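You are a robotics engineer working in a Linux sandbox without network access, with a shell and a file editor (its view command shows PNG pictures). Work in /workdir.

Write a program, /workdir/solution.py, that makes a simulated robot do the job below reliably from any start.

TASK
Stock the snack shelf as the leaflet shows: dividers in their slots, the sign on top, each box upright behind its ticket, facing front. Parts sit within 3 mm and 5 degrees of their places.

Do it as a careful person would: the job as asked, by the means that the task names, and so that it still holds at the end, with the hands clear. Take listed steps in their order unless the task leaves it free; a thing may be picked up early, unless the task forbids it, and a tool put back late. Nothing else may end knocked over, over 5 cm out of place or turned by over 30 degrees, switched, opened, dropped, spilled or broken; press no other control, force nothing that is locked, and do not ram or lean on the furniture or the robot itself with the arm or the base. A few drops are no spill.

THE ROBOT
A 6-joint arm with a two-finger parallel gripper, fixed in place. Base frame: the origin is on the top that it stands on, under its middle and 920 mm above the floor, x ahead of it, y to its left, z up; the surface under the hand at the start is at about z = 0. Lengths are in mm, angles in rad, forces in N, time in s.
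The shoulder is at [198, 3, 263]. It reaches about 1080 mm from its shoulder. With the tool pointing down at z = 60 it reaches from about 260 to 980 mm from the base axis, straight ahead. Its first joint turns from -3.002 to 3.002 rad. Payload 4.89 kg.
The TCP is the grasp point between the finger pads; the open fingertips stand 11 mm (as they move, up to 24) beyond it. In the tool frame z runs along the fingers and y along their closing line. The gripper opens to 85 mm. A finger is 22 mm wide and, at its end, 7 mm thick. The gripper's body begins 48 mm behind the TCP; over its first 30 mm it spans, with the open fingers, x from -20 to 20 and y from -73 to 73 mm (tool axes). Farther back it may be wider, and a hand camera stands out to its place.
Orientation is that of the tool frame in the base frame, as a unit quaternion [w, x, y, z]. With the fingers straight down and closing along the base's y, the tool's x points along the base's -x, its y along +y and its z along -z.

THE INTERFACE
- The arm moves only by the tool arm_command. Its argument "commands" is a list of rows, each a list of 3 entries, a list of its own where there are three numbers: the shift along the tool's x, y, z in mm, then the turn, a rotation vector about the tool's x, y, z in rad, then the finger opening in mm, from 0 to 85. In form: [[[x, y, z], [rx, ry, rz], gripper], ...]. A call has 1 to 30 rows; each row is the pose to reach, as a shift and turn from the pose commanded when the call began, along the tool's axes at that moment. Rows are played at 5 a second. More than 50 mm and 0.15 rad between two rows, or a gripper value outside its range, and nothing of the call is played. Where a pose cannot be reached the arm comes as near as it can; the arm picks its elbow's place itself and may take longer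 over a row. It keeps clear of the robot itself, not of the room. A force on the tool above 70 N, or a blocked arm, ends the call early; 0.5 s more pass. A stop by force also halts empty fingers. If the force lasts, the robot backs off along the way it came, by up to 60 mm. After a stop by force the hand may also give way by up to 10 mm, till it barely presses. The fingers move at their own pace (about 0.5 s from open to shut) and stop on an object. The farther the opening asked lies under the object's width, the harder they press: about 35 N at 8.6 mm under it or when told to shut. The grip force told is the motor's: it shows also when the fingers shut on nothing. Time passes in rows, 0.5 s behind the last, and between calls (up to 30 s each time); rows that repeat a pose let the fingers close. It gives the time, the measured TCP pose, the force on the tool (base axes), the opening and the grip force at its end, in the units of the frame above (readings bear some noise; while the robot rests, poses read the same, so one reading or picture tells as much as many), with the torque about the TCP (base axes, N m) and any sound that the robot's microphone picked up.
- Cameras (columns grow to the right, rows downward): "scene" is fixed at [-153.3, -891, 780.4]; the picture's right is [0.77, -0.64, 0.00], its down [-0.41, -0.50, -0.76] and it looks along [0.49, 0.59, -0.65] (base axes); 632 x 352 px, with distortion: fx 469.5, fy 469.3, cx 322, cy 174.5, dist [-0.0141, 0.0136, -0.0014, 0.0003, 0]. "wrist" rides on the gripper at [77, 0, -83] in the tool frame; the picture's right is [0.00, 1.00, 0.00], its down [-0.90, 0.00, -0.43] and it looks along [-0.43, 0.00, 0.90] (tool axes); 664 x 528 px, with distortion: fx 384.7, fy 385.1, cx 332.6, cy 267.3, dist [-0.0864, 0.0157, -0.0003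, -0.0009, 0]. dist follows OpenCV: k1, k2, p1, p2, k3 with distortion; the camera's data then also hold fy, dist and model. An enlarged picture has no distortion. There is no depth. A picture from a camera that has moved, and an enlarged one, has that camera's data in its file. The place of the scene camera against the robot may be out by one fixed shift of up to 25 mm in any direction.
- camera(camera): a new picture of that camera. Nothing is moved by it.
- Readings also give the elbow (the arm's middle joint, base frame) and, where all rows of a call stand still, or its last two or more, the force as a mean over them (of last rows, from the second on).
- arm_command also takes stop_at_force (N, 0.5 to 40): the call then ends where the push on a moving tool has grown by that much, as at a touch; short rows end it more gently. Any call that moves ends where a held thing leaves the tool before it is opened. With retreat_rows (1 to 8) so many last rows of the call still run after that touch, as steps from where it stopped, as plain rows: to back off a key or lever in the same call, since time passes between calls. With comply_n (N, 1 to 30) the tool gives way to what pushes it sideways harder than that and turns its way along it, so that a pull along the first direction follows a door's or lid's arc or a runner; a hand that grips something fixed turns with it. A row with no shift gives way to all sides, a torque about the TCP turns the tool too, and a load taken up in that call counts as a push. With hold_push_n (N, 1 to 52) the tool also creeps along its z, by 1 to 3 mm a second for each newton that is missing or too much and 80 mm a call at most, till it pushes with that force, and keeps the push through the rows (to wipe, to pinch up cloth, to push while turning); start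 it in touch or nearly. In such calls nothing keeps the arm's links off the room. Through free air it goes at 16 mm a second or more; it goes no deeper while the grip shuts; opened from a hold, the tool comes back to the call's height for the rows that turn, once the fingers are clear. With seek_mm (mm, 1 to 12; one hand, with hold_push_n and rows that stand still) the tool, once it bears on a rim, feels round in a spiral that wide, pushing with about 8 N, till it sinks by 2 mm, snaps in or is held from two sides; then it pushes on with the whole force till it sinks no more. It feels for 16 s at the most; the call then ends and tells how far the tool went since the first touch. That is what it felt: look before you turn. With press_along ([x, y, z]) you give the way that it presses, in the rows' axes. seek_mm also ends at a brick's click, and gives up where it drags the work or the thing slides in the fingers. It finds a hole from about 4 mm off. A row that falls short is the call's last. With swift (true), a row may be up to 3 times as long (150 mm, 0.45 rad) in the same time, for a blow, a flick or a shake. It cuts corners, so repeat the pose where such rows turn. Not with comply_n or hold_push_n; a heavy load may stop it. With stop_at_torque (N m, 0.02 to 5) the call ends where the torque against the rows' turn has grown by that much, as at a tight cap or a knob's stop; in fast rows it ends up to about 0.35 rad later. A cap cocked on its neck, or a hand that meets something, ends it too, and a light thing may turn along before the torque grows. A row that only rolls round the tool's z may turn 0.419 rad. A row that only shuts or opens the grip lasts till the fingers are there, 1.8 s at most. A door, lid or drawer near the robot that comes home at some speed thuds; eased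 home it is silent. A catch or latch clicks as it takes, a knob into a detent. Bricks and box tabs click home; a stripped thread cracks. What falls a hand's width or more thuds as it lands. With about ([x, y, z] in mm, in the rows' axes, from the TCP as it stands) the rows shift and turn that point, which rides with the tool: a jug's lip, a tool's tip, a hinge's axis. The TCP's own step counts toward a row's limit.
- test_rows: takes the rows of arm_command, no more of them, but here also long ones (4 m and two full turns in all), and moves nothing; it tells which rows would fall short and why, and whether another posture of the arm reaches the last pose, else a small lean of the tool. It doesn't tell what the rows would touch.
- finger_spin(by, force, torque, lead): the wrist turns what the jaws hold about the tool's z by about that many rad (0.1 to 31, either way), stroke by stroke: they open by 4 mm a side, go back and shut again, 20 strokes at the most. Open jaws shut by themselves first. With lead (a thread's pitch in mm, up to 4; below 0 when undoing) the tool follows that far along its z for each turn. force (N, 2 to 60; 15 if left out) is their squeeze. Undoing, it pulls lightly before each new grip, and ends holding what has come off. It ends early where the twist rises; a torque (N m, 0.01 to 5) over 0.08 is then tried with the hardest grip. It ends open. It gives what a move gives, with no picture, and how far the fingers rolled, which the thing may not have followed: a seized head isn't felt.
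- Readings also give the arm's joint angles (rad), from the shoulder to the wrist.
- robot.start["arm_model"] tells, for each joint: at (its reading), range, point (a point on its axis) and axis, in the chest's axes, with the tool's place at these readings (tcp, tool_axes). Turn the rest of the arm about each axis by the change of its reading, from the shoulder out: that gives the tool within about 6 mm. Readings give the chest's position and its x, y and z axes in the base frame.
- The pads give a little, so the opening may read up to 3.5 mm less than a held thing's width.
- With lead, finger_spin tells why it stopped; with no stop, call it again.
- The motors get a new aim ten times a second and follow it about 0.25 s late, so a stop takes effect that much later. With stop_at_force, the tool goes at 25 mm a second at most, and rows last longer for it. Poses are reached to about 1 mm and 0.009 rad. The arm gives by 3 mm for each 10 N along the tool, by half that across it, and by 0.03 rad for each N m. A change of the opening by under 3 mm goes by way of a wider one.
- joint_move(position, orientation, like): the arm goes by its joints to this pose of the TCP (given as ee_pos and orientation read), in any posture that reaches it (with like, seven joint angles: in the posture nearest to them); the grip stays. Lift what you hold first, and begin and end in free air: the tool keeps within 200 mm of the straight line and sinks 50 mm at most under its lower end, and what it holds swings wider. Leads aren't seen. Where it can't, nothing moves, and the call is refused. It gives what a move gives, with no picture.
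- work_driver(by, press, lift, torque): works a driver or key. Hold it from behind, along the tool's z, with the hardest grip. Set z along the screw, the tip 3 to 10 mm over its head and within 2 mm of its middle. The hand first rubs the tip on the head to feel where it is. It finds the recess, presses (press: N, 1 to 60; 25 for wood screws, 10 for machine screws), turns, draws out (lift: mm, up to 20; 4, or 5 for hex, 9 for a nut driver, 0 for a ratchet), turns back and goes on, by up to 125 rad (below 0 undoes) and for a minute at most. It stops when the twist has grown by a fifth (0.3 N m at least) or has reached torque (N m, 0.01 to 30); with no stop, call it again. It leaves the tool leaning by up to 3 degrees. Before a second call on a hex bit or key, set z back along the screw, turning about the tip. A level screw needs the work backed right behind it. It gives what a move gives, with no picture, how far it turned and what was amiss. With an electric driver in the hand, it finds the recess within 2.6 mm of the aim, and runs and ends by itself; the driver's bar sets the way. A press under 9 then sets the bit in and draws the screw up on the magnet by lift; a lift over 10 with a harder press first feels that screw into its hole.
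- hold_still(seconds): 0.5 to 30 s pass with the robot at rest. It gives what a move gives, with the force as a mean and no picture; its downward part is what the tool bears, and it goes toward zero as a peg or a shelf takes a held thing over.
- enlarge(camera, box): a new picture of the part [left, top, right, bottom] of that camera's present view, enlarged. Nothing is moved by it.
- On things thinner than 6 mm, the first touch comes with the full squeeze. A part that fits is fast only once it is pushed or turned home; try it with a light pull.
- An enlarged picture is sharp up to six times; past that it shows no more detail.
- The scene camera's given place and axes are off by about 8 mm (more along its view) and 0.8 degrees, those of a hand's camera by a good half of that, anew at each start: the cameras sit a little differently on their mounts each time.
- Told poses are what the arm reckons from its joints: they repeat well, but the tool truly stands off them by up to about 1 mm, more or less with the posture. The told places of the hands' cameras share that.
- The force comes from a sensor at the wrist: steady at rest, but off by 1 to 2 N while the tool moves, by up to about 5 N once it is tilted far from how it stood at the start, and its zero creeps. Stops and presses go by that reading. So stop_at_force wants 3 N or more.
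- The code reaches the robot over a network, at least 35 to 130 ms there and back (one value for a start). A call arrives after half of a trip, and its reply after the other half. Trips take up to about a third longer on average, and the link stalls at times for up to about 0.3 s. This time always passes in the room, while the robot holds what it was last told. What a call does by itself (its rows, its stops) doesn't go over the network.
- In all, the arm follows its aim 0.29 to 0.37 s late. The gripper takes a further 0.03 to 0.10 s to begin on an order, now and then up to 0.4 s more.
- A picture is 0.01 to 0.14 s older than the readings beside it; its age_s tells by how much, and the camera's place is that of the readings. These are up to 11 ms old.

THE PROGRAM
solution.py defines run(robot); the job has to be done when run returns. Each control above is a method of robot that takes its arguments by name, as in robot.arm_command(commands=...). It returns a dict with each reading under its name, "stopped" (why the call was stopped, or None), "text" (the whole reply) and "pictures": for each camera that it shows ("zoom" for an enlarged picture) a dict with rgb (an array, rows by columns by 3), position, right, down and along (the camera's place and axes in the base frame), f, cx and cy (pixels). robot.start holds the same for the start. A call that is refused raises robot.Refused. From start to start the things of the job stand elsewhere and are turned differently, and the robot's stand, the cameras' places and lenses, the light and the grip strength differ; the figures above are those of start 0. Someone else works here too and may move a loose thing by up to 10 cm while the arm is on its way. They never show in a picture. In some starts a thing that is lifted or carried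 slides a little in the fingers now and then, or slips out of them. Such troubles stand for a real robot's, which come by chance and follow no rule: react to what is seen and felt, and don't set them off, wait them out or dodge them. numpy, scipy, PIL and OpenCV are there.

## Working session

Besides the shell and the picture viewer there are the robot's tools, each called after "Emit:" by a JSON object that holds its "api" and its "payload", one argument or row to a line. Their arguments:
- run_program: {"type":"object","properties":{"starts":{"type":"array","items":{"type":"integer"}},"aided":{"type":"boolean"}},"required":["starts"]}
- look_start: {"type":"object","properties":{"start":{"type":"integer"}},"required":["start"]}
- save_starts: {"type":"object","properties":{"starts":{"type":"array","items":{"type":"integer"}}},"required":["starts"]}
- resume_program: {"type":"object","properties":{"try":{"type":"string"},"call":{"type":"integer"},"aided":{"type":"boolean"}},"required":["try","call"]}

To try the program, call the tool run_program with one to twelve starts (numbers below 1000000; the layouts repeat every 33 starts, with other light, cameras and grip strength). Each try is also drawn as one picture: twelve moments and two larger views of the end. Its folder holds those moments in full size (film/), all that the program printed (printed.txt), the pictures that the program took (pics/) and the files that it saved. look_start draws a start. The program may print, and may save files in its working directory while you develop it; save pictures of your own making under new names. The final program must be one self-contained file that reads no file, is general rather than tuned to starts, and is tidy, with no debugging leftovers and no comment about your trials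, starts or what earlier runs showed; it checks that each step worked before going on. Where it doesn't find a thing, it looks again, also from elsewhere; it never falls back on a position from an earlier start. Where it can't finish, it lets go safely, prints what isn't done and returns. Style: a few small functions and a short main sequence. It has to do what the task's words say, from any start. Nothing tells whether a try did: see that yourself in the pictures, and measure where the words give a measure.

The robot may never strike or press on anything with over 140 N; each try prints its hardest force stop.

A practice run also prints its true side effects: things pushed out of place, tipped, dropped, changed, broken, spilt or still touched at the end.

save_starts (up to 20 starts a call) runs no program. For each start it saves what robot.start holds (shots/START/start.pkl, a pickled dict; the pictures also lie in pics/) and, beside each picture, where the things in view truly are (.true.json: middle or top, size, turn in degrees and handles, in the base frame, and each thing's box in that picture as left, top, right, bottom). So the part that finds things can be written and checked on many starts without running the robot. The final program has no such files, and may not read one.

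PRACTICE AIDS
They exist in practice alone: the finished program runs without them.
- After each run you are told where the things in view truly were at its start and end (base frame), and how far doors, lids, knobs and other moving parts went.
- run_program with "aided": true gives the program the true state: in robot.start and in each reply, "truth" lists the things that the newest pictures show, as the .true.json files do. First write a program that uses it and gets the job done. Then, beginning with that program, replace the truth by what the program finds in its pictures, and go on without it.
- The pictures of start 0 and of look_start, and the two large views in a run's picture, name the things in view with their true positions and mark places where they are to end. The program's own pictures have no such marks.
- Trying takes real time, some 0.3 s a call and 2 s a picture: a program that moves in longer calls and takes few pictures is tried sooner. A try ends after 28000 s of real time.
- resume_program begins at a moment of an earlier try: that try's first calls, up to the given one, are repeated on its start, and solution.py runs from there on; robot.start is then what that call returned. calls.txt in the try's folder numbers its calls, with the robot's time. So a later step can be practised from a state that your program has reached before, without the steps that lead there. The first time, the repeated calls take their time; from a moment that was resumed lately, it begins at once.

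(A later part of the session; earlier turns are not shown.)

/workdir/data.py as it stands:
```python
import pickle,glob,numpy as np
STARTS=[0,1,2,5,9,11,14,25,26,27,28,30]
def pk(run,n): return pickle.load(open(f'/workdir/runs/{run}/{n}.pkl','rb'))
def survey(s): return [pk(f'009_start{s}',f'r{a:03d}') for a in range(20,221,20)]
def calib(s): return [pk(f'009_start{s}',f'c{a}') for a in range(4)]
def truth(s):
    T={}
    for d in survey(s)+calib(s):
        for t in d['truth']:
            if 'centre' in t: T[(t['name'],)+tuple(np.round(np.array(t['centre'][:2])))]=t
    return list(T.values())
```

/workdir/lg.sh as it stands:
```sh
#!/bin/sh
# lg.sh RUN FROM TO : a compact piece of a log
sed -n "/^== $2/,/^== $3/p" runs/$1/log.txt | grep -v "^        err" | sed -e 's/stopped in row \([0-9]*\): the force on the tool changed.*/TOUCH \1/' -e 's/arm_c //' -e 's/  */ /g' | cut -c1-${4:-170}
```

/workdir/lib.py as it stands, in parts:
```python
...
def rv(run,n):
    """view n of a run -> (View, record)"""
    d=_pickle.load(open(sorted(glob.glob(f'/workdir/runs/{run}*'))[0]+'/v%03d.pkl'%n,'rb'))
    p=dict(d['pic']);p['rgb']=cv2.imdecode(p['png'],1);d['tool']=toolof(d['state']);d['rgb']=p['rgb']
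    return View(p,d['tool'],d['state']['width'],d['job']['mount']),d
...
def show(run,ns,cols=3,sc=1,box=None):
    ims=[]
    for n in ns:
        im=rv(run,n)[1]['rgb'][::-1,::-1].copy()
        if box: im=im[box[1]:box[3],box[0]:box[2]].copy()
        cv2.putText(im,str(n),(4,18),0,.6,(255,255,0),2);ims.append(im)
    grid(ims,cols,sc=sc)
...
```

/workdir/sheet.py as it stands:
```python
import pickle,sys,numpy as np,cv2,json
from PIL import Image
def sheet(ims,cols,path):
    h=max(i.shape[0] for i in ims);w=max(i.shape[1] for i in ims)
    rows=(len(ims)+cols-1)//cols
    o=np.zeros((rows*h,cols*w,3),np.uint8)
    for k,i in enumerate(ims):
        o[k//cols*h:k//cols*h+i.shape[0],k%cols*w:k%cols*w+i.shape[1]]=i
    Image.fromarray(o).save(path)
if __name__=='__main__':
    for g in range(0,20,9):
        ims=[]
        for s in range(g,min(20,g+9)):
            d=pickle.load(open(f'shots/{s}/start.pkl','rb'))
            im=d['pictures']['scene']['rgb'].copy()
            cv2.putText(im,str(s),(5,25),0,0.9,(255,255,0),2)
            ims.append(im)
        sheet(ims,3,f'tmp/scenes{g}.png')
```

Emit:
{"api": "run_program", "payload": {
  "starts": [3,5,7,9,11,13,24,29],
  "aided": true
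}}

```text
start 3: the program ran to its end; ended at 449 s after 413 calls; force stops 0; side effects: none; picture: runs/024_start3/film.png
truly, at the start (base frame, mm): stepped snack shelf middle [344.0, -57.0, 56.0], turned -90.0 degrees; shelf divider middle [247.0, 292.0, 30.0], turned -92.0 degrees; mint box middle [308.0, 250.0, 39.0], turned -88.0 degrees; shelf divider middle [246.0, 262.0, 30.0], turned -92.0 degrees; toffee box middle [389.0, 236.0, 37.0], turned -90.0 degrees; shelf divider middle [277.0, -425.0, 30.0], turned -94.0 degrees; fig roll box middle [352.0, -379.0, 41.0], turned -97.0 degrees; shelf divider middle [279.0, -395.0, 30.0], turned -94.0 degrees; almond box middle [345.0, -492.0, 38.0], turned -93.0 degrees; pretzel box middle [393.0, 350.0, 54.0], turned -93.0 degrees; shelf divider middle [245.0, 232.0, 30.0], turned -92.0 degrees; wafer box middle [321.0, 353.0, 52.0], turned -95.0 degrees; shelf divider middle [244.0, 202.0, 30.0], turned -92.0 degrees; cocoa box middle [417.0, -497.0, 56.0], turned -92.0 degrees; shelf divider middle [281.0, -365.0, 30.0], turned -94.0 degrees; oat box middle [272.0, -499.0, 50.0], turned -92.0 degrees
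truly, at the end (base frame, mm): stepped snack shelf middle [344.0, -57.0, 56.0], turned -90.0 degrees; gummy box middle [261.0, 359.0, 34.0], turned -125.0 degrees; shelf divider middle [247.0, 292.0, 30.0], turned -92.0 degrees; mint box middle [308.0, 250.0, 39.0], turned -88.0 degrees; shelf divider middle [246.0, 262.0, 30.0], turned -92.0 degrees; toffee box middle [389.0, 236.0, 37.0], turned -90.0 degrees; shelf divider middle [365.0, -171.0, 90.0], turned -90.0 degrees; fig roll box middle [353.0, -378.0, 41.0], turned -97.0 degrees; shelf divider middle [363.0, -27.0, 90.0], turned -90.0 degrees; almond box middle [345.0, -492.0, 38.0], turned -93.0 degrees; pretzel box middle [393.0, 350.0, 54.0], turned -93.0 degrees; shelf divider middle [245.0, 232.0, 30.0], turned -92.0 degrees; wafer box middle [321.0, 353.0, 52.0], turned -95.0 degrees; shelf divider middle [200.0, -110.0, 17.0], turned -89.0 degrees; cocoa box middle [417.0, -497.0, 56.0], turned -92.0 degrees; shelf divider middle [282.0, -364.0, 30.0], turned -94.0 degrees
back divider 2: dropped on purpose
back divider 4: dropped on purpose
front divider 4: dropped on purpose
front divider 4: it was not found
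front divider 4: it was not found
front divider 4: it was not found
Not done: ['back divider 1', 'back divider 3', 'front divider 1', 'front divider 2', 'front divider 3', 'front divider 4', 'sign', 'pretzels', 'wafers', 'cocoa', 'oats', 'cheese bites', 'gummies', 'mints', 'toffee', 'fig rolls', 'almonds']

start 5: the program ran to its end; ended at 329 s after 234 calls; force stops 0; side effects: none; picture: runs/024_start5/film.png
truly, at the start (base frame, mm): stepped snack shelf middle [369.0, -13.0, 56.0], turned -89.0 degrees; gummy box middle [316.0, 429.0, 34.0], turned -91.0 degrees; shelf divider middle [311.0, 355.0, 30.0], turned -93.0 degrees; mint box middle [380.0, 300.0, 39.0], turned -92.0 degrees; shelf divider middle [310.0, 325.0, 30.0], turned -93.0 degrees; shelf divider middle [277.0, -348.0, 30.0], turned -92.0 degrees; fig roll box middle [351.0, -300.0, 41.0], turned -95.0 degrees; shelf divider middle [278.0, -318.0, 30.0], turned -92.0 degrees; almond box middle [339.0, -425.0, 38.0], turned -122.0 degrees; pretzel box middle [459.0, 409.0, 54.0], turned -94.0 degrees; shelf divider middle [308.0, 295.0, 30.0], turned -93.0 degrees; wafer box middle [406.0, 417.0, 52.0], turned 88.0 degrees; shelf divider middle [306.0, 265.0, 30.0], turned -93.0 degrees; cocoa box middle [419.0, -417.0, 56.0], turned -90.0 degrees; shelf divider middle [280.0, -288.0, 30.0], turned -92.0 degrees; oat box middle [275.0, -422.0, 50.0], turned -90.0 degrees
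truly, at the end (base frame, mm): stepped snack shelf middle [369.0, -13.0, 56.0], turned -89.0 degrees; gummy box middle [316.0, 429.0, 34.0], turned -91.0 degrees; shelf divider middle [311.0, 355.0, 30.0], turned -93.0 degrees; mint box middle [314.0, 82.0, 57.0], turned -90.0 degrees; shelf divider middle [310.0, 325.0, 30.0], turned -93.0 degrees; shelf divider middle [277.0, -348.0, 30.0], turned -92.0 degrees; fig roll box middle [351.0, -300.0, 41.0], turned -95.0 degrees; shelf divider middle [278.0, -318.0, 30.0], turned -92.0 degrees; almond box middle [316.0, -173.0, 56.0], turned -89.0 degrees; pretzel box middle [459.0, 409.0, 54.0], turned -94.0 degrees; shelf divider middle [308.0, 295.0, 30.0], turned -93.0 degrees; wafer box middle [406.0, 417.0, 52.0], turned 88.0 degrees; shelf divider middle [306.0, 265.0, 30.0], turned -93.0 degrees; cocoa box middle [419.0, -417.0, 56.0], turned -90.0 degrees; shelf divider middle [280.0, -288.0, 30.0], turned -92.0 degrees; oat box middle [275.0, -422.0, 50.0], turned -90.0 degrees
cheese bites: dropped on purpose
mints: dropped on purpose
almonds: dropped on purpose
Not done: ['back divider 1', 'back divider 2', 'back divider 3', 'back divider 4', 'front divider 1', 'front divider 2', 'front divider 3', 'front divider 4', 'sign', 'pretzels', 'wafers', 'cocoa', 'oats', 'gummies', 'toffee', 'fig rolls']

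start 7: the program ran to its end; ended at 663 s after 646 calls; force stops 0; side effects: none; picture: runs/024_start7/film.png
truly, at the start (base frame, mm): stepped snack shelf middle [380.0, 34.0, 56.0], turned -91.0 degrees; gummy box middle [311.0, 484.0, 34.0], turned -94.0 degrees; shelf divider middle [304.0, 411.0, 30.0], turned -96.0 degrees; mint box middle [371.0, 353.0, 39.0], turned -95.0 degrees; shelf divider middle [301.0, 381.0, 30.0], turned -96.0 degrees; toffee box middle [443.0, 346.0, 37.0], turned -94.0 degrees; shelf divider middle [287.0, -347.0, 30.0], turned -86.0 degrees; fig roll box middle [355.0, -291.0, 41.0], turned -89.0 degrees; shelf divider middle [285.0, -317.0, 30.0], turned -86.0 degrees; almond box middle [363.0, -404.0, 38.0], turned -85.0 degrees; pretzel box middle [454.0, 460.0, 54.0], turned -97.0 degrees; shelf divider middle [298.0, 351.0, 30.0], turned -96.0 degrees; wafer box middle [382.0, 467.0, 52.0], turned -99.0 degrees; shelf divider middle [295.0, 321.0, 30.0], turned -96.0 degrees; cocoa box middle [435.0, -399.0, 56.0], turned -84.0 degrees; shelf divider middle [283.0, -287.0, 30.0], turned -86.0 degrees
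truly, at the end (base frame, mm): stepped snack shelf middle [380.0, 34.0, 56.0], turned -91.0 degrees; gummy box middle [311.0, 484.0, 34.0], turned -94.0 degrees; shelf divider middle [369.0, 282.0, 11.0], turned 84.0 degrees; mint box middle [371.0, 353.0, 39.0], turned -95.0 degrees; shelf divider middle [301.0, 381.0, 30.0], turned -96.0 degrees; toffee box middle [443.0, 346.0, 37.0], turned -94.0 degrees; shelf divider middle [384.0, -198.0, 2.0], turned -177.0 degrees; fig roll box middle [355.0, -290.0, 41.0], turned -89.0 degrees; shelf divider middle [285.0, -316.0, 30.0], turned -86.0 degrees; almond box middle [363.0, -404.0, 38.0], turned -85.0 degrees; pretzel box middle [454.0, 460.0, 54.0], turned -97.0 degrees; shelf divider middle [298.0, 351.0, 30.0], turned -96.0 degrees; wafer box middle [382.0, 466.0, 52.0], turned -99.0 degrees; shelf divider middle [295.0, 321.0, 30.0], turned -96.0 degrees; cocoa box middle [435.0, -399.0, 56.0], turned -84.0 degrees; shelf divider middle [319.0, -50.0, 47.0], turned -91.0 degrees
back divider 1: dropped on purpose
back divider 1: there is no way to take it
back divider 1: there is no way to take it
back divider 1: there is no way to take it
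front divider 2: dropped on purpose
front divider 2: it was not found
front divider 4: dropped on purpose
front divider 4: it was not found
front divider 2: it was not found
front divider 2: it was not found
front divider 4: it was not found
front divider 4: it was not found
Not done: ['back divider 1', 'back divider 2', 'back divider 3', 'back divider 4', 'front divider 1', 'front divider 2', 'front divider 3', 'front divider 4', 'sign', 'pretzels', 'wafers', 'cocoa', 'oats', 'cheese bites', 'gummies', 'mints', 'toffee', 'fig rolls', 'almonds']

start 9: the program ran to its end; ended at 410 s after 326 calls; force stops 0; side effects: none; picture: runs/024_start9/film.png
truly, at the start (base frame, mm): stepped snack shelf middle [391.0, 33.0, 56.0], turned -89.0 degrees; gummy box middle [233.0, 487.0, 34.0], turned 158.0 degrees; shelf divider middle [233.0, 396.0, 30.0], turned -87.0 degrees; mint box middle [307.0, 348.0, 39.0], turned -86.0 degrees; shelf divider middle [234.0, 366.0, 30.0], turned -87.0 degrees; toffee box middle [379.0, 351.0, 37.0], turned -85.0 degrees; shelf divider middle [286.0, -339.0, 30.0], turned -90.0 degrees; fig roll box middle [351.0, -277.0, 41.0], turned 103.0 degrees; shelf divider middle [286.0, -309.0, 30.0], turned -90.0 degrees; almond box middle [363.0, -417.0, 38.0], turned 126.0 degrees; pretzel box middle [374.0, 465.0, 54.0], turned -88.0 degrees; shelf divider middle [235.0, 336.0, 30.0], turned -87.0 degrees; wafer box middle [302.0, 462.0, 52.0], turned -90.0 degrees; shelf divider middle [237.0, 306.0, 30.0], turned -87.0 degrees; cocoa box middle [430.0, -402.0, 56.0], turned -88.0 degrees; shelf divider middle [286.0, -279.0, 30.0], turned -90.0 degrees
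truly, at the end (base frame, mm): stepped snack shelf middle [391.0, 33.0, 56.0], turned -89.0 degrees; gummy box middle [332.0, 200.0, 52.0], turned -89.0 degrees; shelf divider middle [233.0, 396.0, 30.0], turned -87.0 degrees; mint box middle [267.0, 310.0, 50.0], turned 145.0 degrees; shelf divider middle [234.0, 366.0, 30.0], turned -87.0 degrees; toffee box middle [379.0, 351.0, 37.0], turned -85.0 degrees; shelf divider middle [286.0, -339.0, 30.0], turned -90.0 degrees; fig roll box middle [338.0, -41.0, 59.0], turned -89.0 degrees; shelf divider middle [286.0, -309.0, 30.0], turned -90.0 degrees; almond box middle [363.0, -417.0, 38.0], turned 126.0 degrees; pretzel box middle [374.0, 465.0, 54.0], turned -88.0 degrees; shelf divider middle [235.0, 336.0, 30.0], turned -87.0 degrees; wafer box middle [302.0, 462.0, 52.0], turned -90.0 degrees; shelf divider middle [231.0, 307.0, 34.0], turned -87.0 degrees; cocoa box middle [430.0, -402.0, 56.0], turned -88.0 degrees; shelf divider middle [286.0, -279.0, 30.0], turned -90.0 degrees
gummies: dropped on purpose
mints: dropped on purpose
mints: it was not found
fig rolls: dropped on purpose
mints: it was not found
mints: it was not found
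Not done: ['back divider 1', 'back divider 2', 'back divider 3', 'back divider 4', 'front divider 1', 'front divider 2', 'front divider 3', 'front divider 4', 'sign', 'pretzels', 'wafers', 'cocoa', 'oats', 'cheese bites', 'mints', 'toffee', 'almonds']

start 11: the program ran to its end; ended at 741 s after 517 calls; force stops 0; side effects: snack fig broken; picture: runs/024_start11/film.png
truly, at the start (base frame, mm): stepped snack shelf middle [340.0, 25.0, 56.0], turned -83.0 degrees; gummy box middle [290.0, 471.0, 34.0], turned -96.0 degrees; shelf divider middle [280.0, 397.0, 30.0], turned -98.0 degrees; mint box middle [345.0, 337.0, 39.0], turned -97.0 degrees; shelf divider middle [276.0, 368.0, 30.0], turned -98.0 degrees; toffee box middle [422.0, 342.0, 37.0], turned 126.0 degrees; shelf divider middle [284.0, -343.0, 30.0], turned -87.0 degrees; fig roll box middle [354.0, -289.0, 41.0], turned -90.0 degrees; shelf divider middle [283.0, -313.0, 30.0], turned -87.0 degrees; almond box middle [359.0, -403.0, 38.0], turned -86.0 degrees; pretzel box middle [431.0, 440.0, 54.0], turned -99.0 degrees; shelf divider middle [272.0, 338.0, 30.0], turned -98.0 degrees; wafer box middle [360.0, 450.0, 52.0], turned -101.0 degrees; shelf divider middle [268.0, 308.0, 30.0], turned -98.0 degrees; cocoa box middle [431.0, -399.0, 56.0], turned -85.0 degrees; shelf divider middle [281.0, -283.0, 30.0], turned -87.0 degrees
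truly, at the end (base frame, mm): stepped snack shelf middle [340.0, 25.0, 56.0], turned -83.0 degrees; toffee box middle [422.0, 342.0, 37.0], turned 126.0 degrees; shelf divider middle [284.0, -343.0, 30.0], turned -87.0 degrees; fig roll box middle [359.0, -289.0, 41.0], turned -87.0 degrees; shelf divider middle [283.0, -313.0, 30.0], turned -87.0 degrees; almond box middle [417.0, -295.0, 19.0], turned -84.0 degrees; pretzel box middle [431.0, 440.0, 54.0], turned -99.0 degrees; cocoa box middle [431.0, -399.0, 56.0], turned -85.0 degrees; shelf divider middle [281.0, -283.0, 30.0], turned -87.0 degrees; oat box middle [288.0, -417.0, 50.0], turned -85.0 degrees; shelf divider middle [280.0, -253.0, 30.0], turned -87.0 degrees; cheese bite box middle [380.0, -128.0, 128.0], turned -83.0 degrees; header sign middle [483.0, 376.0, 77.0], turned -98.0 degrees; stock tray middle [351.0, -346.0, 8.0], turned -87.0 degrees; snack shelf leaflet middle [585.0, -370.0, 133.0], turned -90.0 degrees; sponge middle [170.0, -295.0, 16.0]
cheese bites: dropped on purpose
fig rolls: stopped in row 1: the held thing left the tool; the commanded pose is now the measured one
fig rolls: the grasp missed
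almonds: dropped on purpose
almonds: stopped in row 20: the force on the tool changed by as much as was asked; the commanded pose now lies on the row's line, as far along as the tool got
fig rolls: the grasp missed
fig rolls: the grasp missed
almonds: stopped in row 15: the force on the tool changed by as much as was asked; the commanded pose now lies on the row's line, as far along as the tool got
almonds: stopped in row 14: the force on the tool changed by as much as was asked; the commanded pose now lies on the row's line, as far along as the tool got
Not done: ['back divider 1', 'back divider 2', 'back divider 3', 'back divider 4', 'front divider 1', 'front divider 2', 'front divider 3', 'front divider 4', 'sign', 'pretzels', 'wafers', 'cocoa', 'oats', 'gummies', 'mints', 'toffee', 'fig rolls', 'almonds']

start 13: the program ran to its end; ended at 937 s after 774 calls; force stops 0; side effects: none; picture: runs/024_start13/film.png
truly, at the start (base frame, mm): stepped snack shelf middle [369.0, -22.0, 56.0], turned -94.0 degrees; shelf divider middle [231.0, 327.0, 30.0], turned -79.0 degrees; mint box middle [311.0, 290.0, 39.0], turned -78.0 degrees; shelf divider middle [236.0, 297.0, 30.0], turned -79.0 degrees; toffee box middle [382.0, 304.0, 37.0], turned -77.0 degrees; shelf divider middle [279.0, -362.0, 30.0], turned -89.0 degrees; fig roll box middle [351.0, -310.0, 41.0], turned -92.0 degrees; shelf divider middle [279.0, -332.0, 30.0], turned -89.0 degrees; almond box middle [352.0, -424.0, 38.0], turned -88.0 degrees; pretzel box middle [381.0, 406.0, 54.0], turned -84.0 degrees; shelf divider middle [242.0, 268.0, 30.0], turned -79.0 degrees; wafer box middle [289.0, 402.0, 52.0], turned -82.0 degrees; shelf divider middle [248.0,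 238.0, 30.0], turned -79.0 degrees; cocoa box middle [424.0, -423.0, 56.0], turned -87.0 degrees; shelf divider middle [279.0, -302.0, 30.0], turned -89.0 degrees; oat box middle [278.0, -420.0, 50.0], turned 12.0 degrees
truly, at the end (base frame, mm): stepped snack shelf middle [369.0, -22.0, 56.0], turned -94.0 degrees; gummy box middle [216.0, 399.0, 34.0], turned -77.0 degrees; shelf divider middle [231.0, 327.0, 30.0], turned -79.0 degrees; mint box middle [578.0, 83.0, 15.0], turned -135.0 degrees; shelf divider middle [236.0, 297.0, 30.0], turned -79.0 degrees; toffee box middle [382.0, 304.0, 37.0], turned -77.0 degrees; shelf divider middle [279.0, -362.0, 30.0], turned -89.0 degrees; fig roll box middle [351.0, -310.0, 41.0], turned -92.0 degrees; shelf divider middle [279.0, -332.0, 30.0], turned -89.0 degrees; almond box middle [352.0, -424.0, 38.0], turned -88.0 degrees; pretzel box middle [381.0, 406.0, 54.0], turned -84.0 degrees; shelf divider middle [242.0, 268.0, 30.0], turned -79.0 degrees; wafer box middle [289.0, 402.0, 52.0], turned -82.0 degrees; shelf divider middle [248.0, 238.0, 30.0], turned -79.0 degrees; cocoa box middle [424.0, -423.0, 56.0], turned -87.0 degrees; shelf divider middle [279.0, -302.0, 30.0], turned -89.0 degrees
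oats: dropped on purpose
oats: there is no way to take it
cheese bites: dropped on purpose
oats: there is no way to take it
oats: there is no way to take it
mints: dropped on purpose
mints: it does not stand up
mints: it does not stand up
mints: it does not stand up
Not done: ['back divider 1', 'back divider 2', 'back divider 3', 'back divider 4', 'front divider 1', 'front divider 2', 'front divider 3', 'front divider 4', 'sign', 'pretzels', 'wafers', 'cocoa', 'oats', 'gummies', 'mints', 'toffee', 'fig rolls', 'almonds']

start 24: the program ran to its end; ended at 951 s after 770 calls; force stops 0; side effects: none; picture: runs/024_start24/film.png
truly, at the start (base frame, mm): stepped snack shelf middle [371.0, 29.0, 56.0], turned -95.0 degrees; gummy box middle [254.0, 469.0, 34.0], turned -83.0 degrees; shelf divider middle [261.0, 395.0, 30.0], turned -85.0 degrees; mint box middle [337.0, 351.0, 39.0], turned -84.0 degrees; shelf divider middle [263.0, 365.0, 30.0], turned -85.0 degrees; toffee box middle [409.0, 357.0, 37.0], turned -83.0 degrees; shelf divider middle [285.0, -343.0, 30.0], turned -88.0 degrees; fig roll box middle [356.0, -290.0, 41.0], turned -91.0 degrees; shelf divider middle [284.0, -313.0, 30.0], turned -88.0 degrees; almond box middle [375.0, -399.0, 38.0], turned -101.0 degrees; pretzel box middle [398.0, 471.0, 54.0], turned -86.0 degrees; shelf divider middle [266.0, 335.0, 30.0], turned -85.0 degrees; wafer box middle [310.0, 476.0, 52.0], turned -106.0 degrees; shelf divider middle [269.0, 306.0, 30.0], turned -85.0 degrees; cocoa box middle [431.0, -402.0, 56.0], turned -86.0 degrees; shelf divider middle [284.0, -283.0, 30.0], turned -88.0 degrees
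truly, at the end (base frame, mm): stepped snack shelf middle [371.0, 29.0, 56.0], turned -95.0 degrees; gummy box middle [254.0, 469.0, 34.0], turned -83.0 degrees; shelf divider middle [261.0, 396.0, 30.0], turned -85.0 degrees; mint box middle [337.0, 351.0, 39.0], turned -84.0 degrees; shelf divider middle [394.0, 57.0, 90.0], turned -95.0 degrees; toffee box middle [409.0, 358.0, 37.0], turned -83.0 degrees; fig roll box middle [356.0, -290.0, 41.0], turned -91.0 degrees; shelf divider middle [581.0, 131.0, 2.0], turned -53.0 degrees; almond box middle [375.0, -399.0, 38.0], turned -101.0 degrees; pretzel box middle [398.0, 471.0, 54.0], turned -86.0 degrees; shelf divider middle [266.0, 336.0, 30.0], turned -85.0 degrees; wafer box middle [310.0, 476.0, 52.0], turned -106.0 degrees; shelf divider middle [269.0, 306.0, 30.0], turned -85.0 degrees; cocoa box middle [431.0, -402.0, 56.0], turned -86.0 degrees; shelf divider middle [284.0, -283.0, 30.0], turned -88.0 degrees; oat box middle [287.0, -417.0, 50.0], turned -86.0 degrees
back divider 2: dropped on purpose
front divider 1: dropped on purpose
front divider 1: it was not found
front divider 2: dropped on purpose
front divider 2: stopped in row 4: the held thing left the tool; the commanded pose is now the measured one
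front divider 1: it does not stand up
front divider 1: it does not stand up
front divider 2: it was not found
front divider 2: it was not found
Not done: ['back divider 1', 'back divider 3', 'back divider 4', 'front divider 1', 'front divider 2', 'front divider 3', 'front divider 4', 'sign', 'pretzels', 'wafers', 'cocoa', 'oats', 'cheese bites', 'gummies', 'mints', 'toffee', 'fig rolls', 'almonds']

start 29: the program ran to its end; ended at 459 s after 361 calls; force stops 0; side effects: none; picture: runs/024_start29/film.png
truly, at the start (base frame, mm): stepped snack shelf middle [361.0, 32.0, 56.0], turned -96.0 degrees; gummy box middle [260.0, 465.0, 34.0], turned -81.0 degrees; shelf divider middle [269.0, 392.0, 30.0], turned -83.0 degrees; mint box middle [346.0, 350.0, 39.0], turned -82.0 degrees; shelf divider middle [272.0, 362.0, 30.0], turned -83.0 degrees; toffee box middle [418.0, 359.0, 37.0], turned -81.0 degrees; shelf divider middle [277.0, -337.0, 30.0], turned -87.0 degrees; fig roll box middle [346.0, -282.0, 41.0], turned -90.0 degrees; shelf divider middle [275.0, -307.0, 30.0], turned -87.0 degrees; almond box middle [353.0, -396.0, 38.0], turned -86.0 degrees; pretzel box middle [404.0, 472.0, 54.0], turned -84.0 degrees; shelf divider middle [276.0, 332.0, 30.0], turned -83.0 degrees; wafer box middle [333.0, 463.0, 52.0], turned -86.0 degrees; shelf divider middle [280.0, 302.0, 30.0], turned -83.0 degrees; cocoa box middle [425.0, -392.0, 56.0], turned -85.0 degrees; shelf divider middle [274.0, -278.0, 30.0], turned -87.0 degrees
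truly, at the end (base frame, mm): stepped snack shelf middle [361.0, 32.0, 56.0], turned -96.0 degrees; gummy box middle [260.0, 465.0, 34.0], turned -81.0 degrees; shelf divider middle [294.0, -81.0, 34.0], turned -96.0 degrees; mint box middle [346.0, 350.0, 39.0], turned -82.0 degrees; shelf divider middle [273.0, 362.0, 30.0], turned -83.0 degrees; toffee box middle [418.0, 358.0, 37.0], turned -81.0 degrees; shelf divider middle [277.0, -338.0, 30.0], turned -87.0 degrees; fig roll box middle [346.0, -283.0, 41.0], turned -90.0 degrees; shelf divider middle [275.0, -308.0, 30.0], turned -87.0 degrees; almond box middle [352.0, -397.0, 38.0], turned -86.0 degrees; pretzel box middle [404.0, 472.0, 54.0], turned -84.0 degrees; shelf divider middle [276.0, 332.0, 30.0], turned -83.0 degrees; wafer box middle [333.0, 463.0, 52.0], turned -86.0 degrees; shelf divider middle [280.0, 302.0, 30.0], turned -83.0 degrees; cocoa box middle [424.0, -394.0, 56.0], turned -85.0 degrees; shelf divider middle [342.0, -208.0, 9.0], turned 93.0 degrees
back divider 3: dropped on purpose
back divider 3: there is no way to take it
back divider 3: there is no way to take it
back divider 3: there is no way to take it
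front divider 1: dropped on purpose
front divider 1: there is no way to take it
front divider 4: dropped on purpose
front divider 4: there is no way to take it
front divider 1: there is no way to take it
front divider 1: there is no way to take it
front divider 4: there is no way to take it
front divider 4: there is no way to take it
Not done: ['back divider 1', 'back divider 2', 'back divider 3', 'back divider 4', 'front divider 1', 'front divider 2', 'front divider 3', 'front divider 4', 'sign', 'pretzels', 'wafers', 'cocoa', 'oats', 'cheese bites', 'gummies', 'mints', 'toffee', 'fig rolls', 'almonds']
```

```bash
cd /workdir; head -8 runs/024_start11/log.txt | cut -c1-200; ./lg.sh 024_start11 "fig rolls" "almonds" 200 | head -70; grep -h -B1 SQUEEZE runs/024_start*/log.txt | grep SQUEEZE | sort | uniq -c | head -50
```

```text
TEST {'cheese bites': 0.916863148980237, 'fig rolls': 0.6332113746115302, 'almonds': 0.5605472868283347}
   #1 arm_c n=3 t=2 [618.1, -128.5, 294.8] F [0.3, -0.3, 0.2] w 0.0 29.8  
        err [ 0.   0.2 -0.2] [0. 0. 0.] dz
   #3 arm_c n=17 t=6 [160.9, -442.2, 340.0] F [0.8, -1.0, 0.4] w 85.3 0.0  
        err [ 0.2 -0.5  0. ] [-2. -1.  0.] dz
   #4 view 1
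   #6 arm_c n=5 t=8 [302.0, -359.5, 339.9] F [0.2, -1.1, 0.3] w 85.3 0.2  
        err [-0.1  0.5 -0.1] [ 1.  1. -3.] dz
== fig rolls (353.5 -288.1 78.0 | -90.0) real 632 cpu 77
 #244 n=12 t=344 [367.6, 257.8, 340.9] F [-0.5, -0.4, 1.2] w 60.1 0.1 
 #245 joint n=0 t=350 [367.2, 258.0, 340.5] F [-1.1, 0.6, 1.0] w 60.1 0.1 
 plan flip True cost 2.0 span 30 lean 0 tilt 0 tip [ 0. 0. -40.] final True at (353.5 -288.1 78.0 | -90.0)
 #248 n=17 t=354 [355.7, -289.0, 146.9] F [-0.6, 0.1, 1.5] w 60.1 0.0 
 #249 view 78
 fit sightings [ 1.4 -0.1 -0.3] 0.86 [ 1.5 -0.1 -0.3] 0.86
 fit top [0. 0.1 0.1] support 0.94
 #250 n=2 t=356 [353.4, -289.9, 147.0] F [-0.1, 0.6, 0.8] w 43.9 0.1 
 #251 n=19 t=361 [353.4, -289.2, 62.1] F [-0.2, 0.0, 0.3] w 43.9 0.0 
 #252 n=3 t=362 [353.4, -289.1, 62.2] F [-0.6, 0.9, 3.3] w 25.2 4.3 
 SQUEEZE 5.6 25.2 4.3
 #253 view 79
 held truth - belief [-0.4 0.7 -0.3] -90.0 0
 #254 n=5 t=365 [352.7, -289.1, 87.1] F [-0.4, -0.6, -0.2] w 25.2 0.2 
 #256 n=9 t=366 [352.6, -289.0, 87.1] F [-0.4, -0.5, 1.4] w 24.5 0.1 stopped in row 1: the held thing left the tool; the commanded pose is now the measured one 
!! TROUBLE fig rolls stopped in row 1: the held thing left the tool; the commanded pose is now the measured one
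 #257 n=3 t=367 [352.6, -289.0, 86.9] F [-0.7, -0.1, 1.4] w 40.3 0.0 
 #258 n=7 t=370 [353.0, -289.0, 146.5] F [-0.5, 0.3, 0.0] w 40.3 0.0 
== fig rolls None real 666 cpu 79
 #260 n=17 t=374 [368.7, 258.4, 340.0] F [-1.5, -0.3, 0.2] w 40.3 0.1 
 #261 joint n=0 t=379 [368.8, 258.7, 339.8] F [-1.6, -0.2, 0.6] w 40.3 0.0 
 #263 n=20 t=384 [243.9, -296.7, 342.0] F [1.0, -1.3, 0.8] w 85.3 0.2 
 #264 view 80
 #266 n=5 t=386 [366.9, -398.4, 340.4] F [-0.8, 0.2, 0.1] w 85.3 0.0 
 #267 view 81
 #269 n=7 t=388 [505.8, -226.6, 340.1] F [0.2, -0.8, 0.9] w 85.3 0.1 
 #270 view 82
 #272 n=5 t=390 [382.8, -126.8, 339.2] F [1.0, -0.6, 0.1] w 85.3 0.0 
 #273 view 83
 cands r 220 0.64 (88, 30, 74) (352.5 -288.7 77.5 | -91.3) t3; 0.46 (88, 30, 74) (353.2 -288.5 78.0 | 85.4) t1; 0.45 (88, 30, 74) (352.7 -288.7 77.7 | 89.7) t2; 0.45 (88, 30, 74) (353.2 -288.7 77.5 | 
 #275 n=7 t=395 [242.8, -296.1, 340.8] F [0.6, -0.9, -0.4] w 85.3 0.0 
 #276 view 84
 zoom [153, 299, 374, 475] ['zoom'] (524, 664, 3)
 #277 view 85
 #279 n=5 t=397 [368.1, -397.3, 339.4] F [0.2, -0.5, 0.6] w 85.3 0.1 
 #280 view 86
 zoom [310, 271, 531, 447] ['zoom'] (524, 664, 3)
 #281 view 87
 #283 n=7 t=400 [505.5, -226.0, 339.8] F [0.2, -1.1, 0.0] w 85.3 0.1 
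 #284 view 88
 zoom [336, 82, 558, 258] ['zoom'] (524, 664, 3)
 #285 view 89
 #287 n=5 t=402 [383.1, -125.8, 340.1] F [1.1, -0.4, -0.2] w 85.3 0.0 
 #288 view 90
 zoom [195, 34, 416, 210] ['zoom'] (524, 664, 3)
 #289 view 91
 cands r 40 0.63 (88, 30, 74) (354.8 -288.3 77.0 | -90.0) t1; 0.55 (88, 30, 74) (356.3 -288.1 77.9 | -90.6) t1; 0.55 (88, 30, 74) (356.2 -288.1 77.8 | 89.4) t1; 0.40 (88, 30, 74) (352.1 -288.3 77.1 | 
 seek found (88, 30, 74) (354.8 -288.3 77.0 | -90.0)
 #291 n=24 t=411 [367.2, 258.2, 338.1] F [-1.4, 0.2, 0.6] w 85.3 0.0 
 #292 joint n=0 t=416 [367.6, 258.4, 338.1] F [-1.8, 0.5, 0.9] w 85.3 0.1 
 plan flip True cost 2.0 span 30 lean 0 tilt 0 tip [ 0. 0. -40.] final True at (354.8 -288.3 77.0 | -90.0)
 #295 n=17 t=421 [354.4, -288.2, 146.1] F [-1.1, -0.6, 0.5] w 60.5 0.1 
 #296 view 92
 fit sightings [1. 0.5 1.3] 0.60 [0.9 0.4 1.2] 0.58
 fit top [ 0.1 0.7 -0.2] support 0.59
 #297 n=2 t=423 [355.9, -289.5, 146.1] F [-1.0, -0.7, 0.8] w 44.3 0.0 
 #298 n=19 t=427 [355.3, -289.3, 60.1] F [-0.7, 0.1, 1.0] w 44.3 0.0 
 #299 n=3 t=429 [355.3, -289.3, 60.1] F [-0.9, 0.2, 1.1] w 24.5 0.2 
 SQUEEZE 5.6 24.5 0.2
 #300 n=3 t=430 [355.3, -289.3, 60.1] F [-0.9, 0.3, 0.6] w 44.3 0.1 
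!! TROUBLE fig rolls the grasp missed
 #301 n=6 t=432 [355.3, -289.4, 119.6] F [0.4, 0.3, -0.7] w 44.3 0.0 
== almonds (358.9 -402.4 72.1 | -86.6) real 749 cpu 87
== fig rolls None real 854 cpu 96
 #358 n=25 t=518 [291.1, -302.9, 277.3] F [-0.7, -1.6, 0.5] w 85.3 0.2 
 #359 n=11 t=521 [246.2, -296.9, 339.4] F [0.1, -0.9, -0.4] w 85.3 0.1 
 #360 view 108
 #362 n=5 t=523 [370.2, -398.3, 340.5] F [-0.4, -0.9, 0.4] w 85.3 0.1 
 #363 view 109
      1    SQUEEZE 10.9 34.4 27.4
      2    SQUEEZE 10.9 34.4 27.6
      1    SQUEEZE 10.9 34.4 27.7
      1    SQUEEZE 10.9 34.4 27.8
      2    SQUEEZE 10.9 34.4 27.9
      1    SQUEEZE 10.9 34.4 28.0
      1    SQUEEZE 10.9 34.4 28.3
      1    SQUEEZE 3.8 28.4 9.8
      1    SQUEEZE 3.8 29.5 13.5
      1    SQUEEZE 3.8 29.5 13.7
      1    SQUEEZE 3.8 29.5 14.0
      1    SQUEEZE 3.8 29.5 16.5
      1    SQUEEZE 3.8 29.9 14.1
      1    SQUEEZE 4.0 3.8 25.7
      1    SQUEEZE 4.0 3.8 26.4
      1    SQUEEZE 4.0 3.8 26.5
      1    SQUEEZE 4.0 4.0 23.6
      2    SQUEEZE 4.0 4.0 24.0
      1    SQUEEZE 4.0 4.0 24.4
      2    SQUEEZE 4.0 4.0 27.9
      1    SQUEEZE 4.0 4.0 28.0
      2    SQUEEZE 4.0 4.0 28.4
      2    SQUEEZE 4.0 4.0 35.3
      1    SQUEEZE 4.0 4.0 35.9
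      1    SQUEEZE 4.7 28.3 9.3
      1    SQUEEZE 5.3 28.4 8.9
      1    SQUEEZE 5.3 28.4 9.7
      1    SQUEEZE 5.3 29.6 12.3
      1    SQUEEZE 5.3 29.6 12.8
      1    SQUEEZE 5.3 67.6 5.3
      1    SQUEEZE 5.3 75.7 5.4
      1    SQUEEZE 5.3 75.7 5.5
      1    SQUEEZE 5.3 75.7 6.0
      1    SQUEEZE 5.3 75.7 6.2
      1    SQUEEZE 5.3 76.0 5.3
      1    SQUEEZE 5.3 76.0 6.0
      1    SQUEEZE 5.3 76.0 6.1
      1    SQUEEZE 5.3 76.0 6.5
      1    SQUEEZE 5.3 76.0 6.6
      2    SQUEEZE 5.3 76.0 6.9
      1    SQUEEZE 5.4 28.3 11.7
      2    SQUEEZE 5.4 28.3 12.0
      1    SQUEEZE 5.4 28.3 12.6
      1    SQUEEZE 5.4 29.7 15.2
      1    SQUEEZE 5.4 29.7 15.5
      1    SQUEEZE 5.6 24.5 0.1
      2    SQUEEZE 5.6 24.5 0.2
      1    SQUEEZE 5.6 25.2 4.3
      1    SQUEEZE 6.0 25.6 3.5
      1    SQUEEZE 6.0 25.6 3.7
```

```bash
cd /workdir && cat grips.py; python3 grips.py 2>&1 | tail -70 | cut -c1-220; grep -l -i "broken" runs/*/*.txt | head
```

```text
import re,glob,sys
for r in sorted(sum((glob.glob(f'runs/{a}*') for a in sys.argv[1:]),[])):
    try: L=open(r+'/log.txt').read().split('\n')
    except: continue
    out={};name=None;prev=None
    for l in L:
        m=re.match(r'== (.*?) (\(|None)',l)
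        if m: name=m.group(1);name='div' if 'divider' in name else name[:3];got=False;seen=False
        if 'fit sightings' in l: seen=True
        m=re.search(r'n=3 .* w ([\d.]+) ([\d.]+)',l)
        if m and name and seen and not got and float(m.group(1))<(31 if name not in('div','sig') else 5):
            got=True;out.setdefault(name,'%s/%s'%m.groups())
    print(r[5:].ljust(12),' '.join(f'{k} {v}' for k,v in out.items() if k!='sig'))
```

```bash
cd /workdir && python3 -c "
from lib import *
show('024_start11',[78,79,92],3)
for n in (78,79,80,92):
    print([t for t in rv('024_start11',n)[1]['truth'] if 'fig' in t['name']])
"
```

```text
[{'name': 'fig roll box', 'centre': [354.0, -289.0, 41.0], 'size': [88.0, 30.0, 74.0], 'yaw': -90.0, 'tilt': 0, 'foot_top_z': [4.0, 78.0]}]
[{'name': 'fig roll box', 'centre': [353.0, -289.0, 41.0], 'size': [88.0, 30.0, 74.0], 'yaw': -90.0, 'tilt': 0, 'foot_top_z': [4.0, 78.0]}]
[{'name': 'fig roll box', 'centre': [353.0, -289.0, 41.0], 'size': [88.0, 30.0, 74.0], 'yaw': -90.0, 'tilt': 0, 'foot_top_z': [4.0, 78.0]}]
[{'name': 'fig roll box', 'centre': [353.0, -289.0, 41.0], 'size': [88.0, 30.0, 74.0], 'yaw': -90.0, 'tilt': 0, 'foot_top_z': [4.0, 78.0]}]
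```

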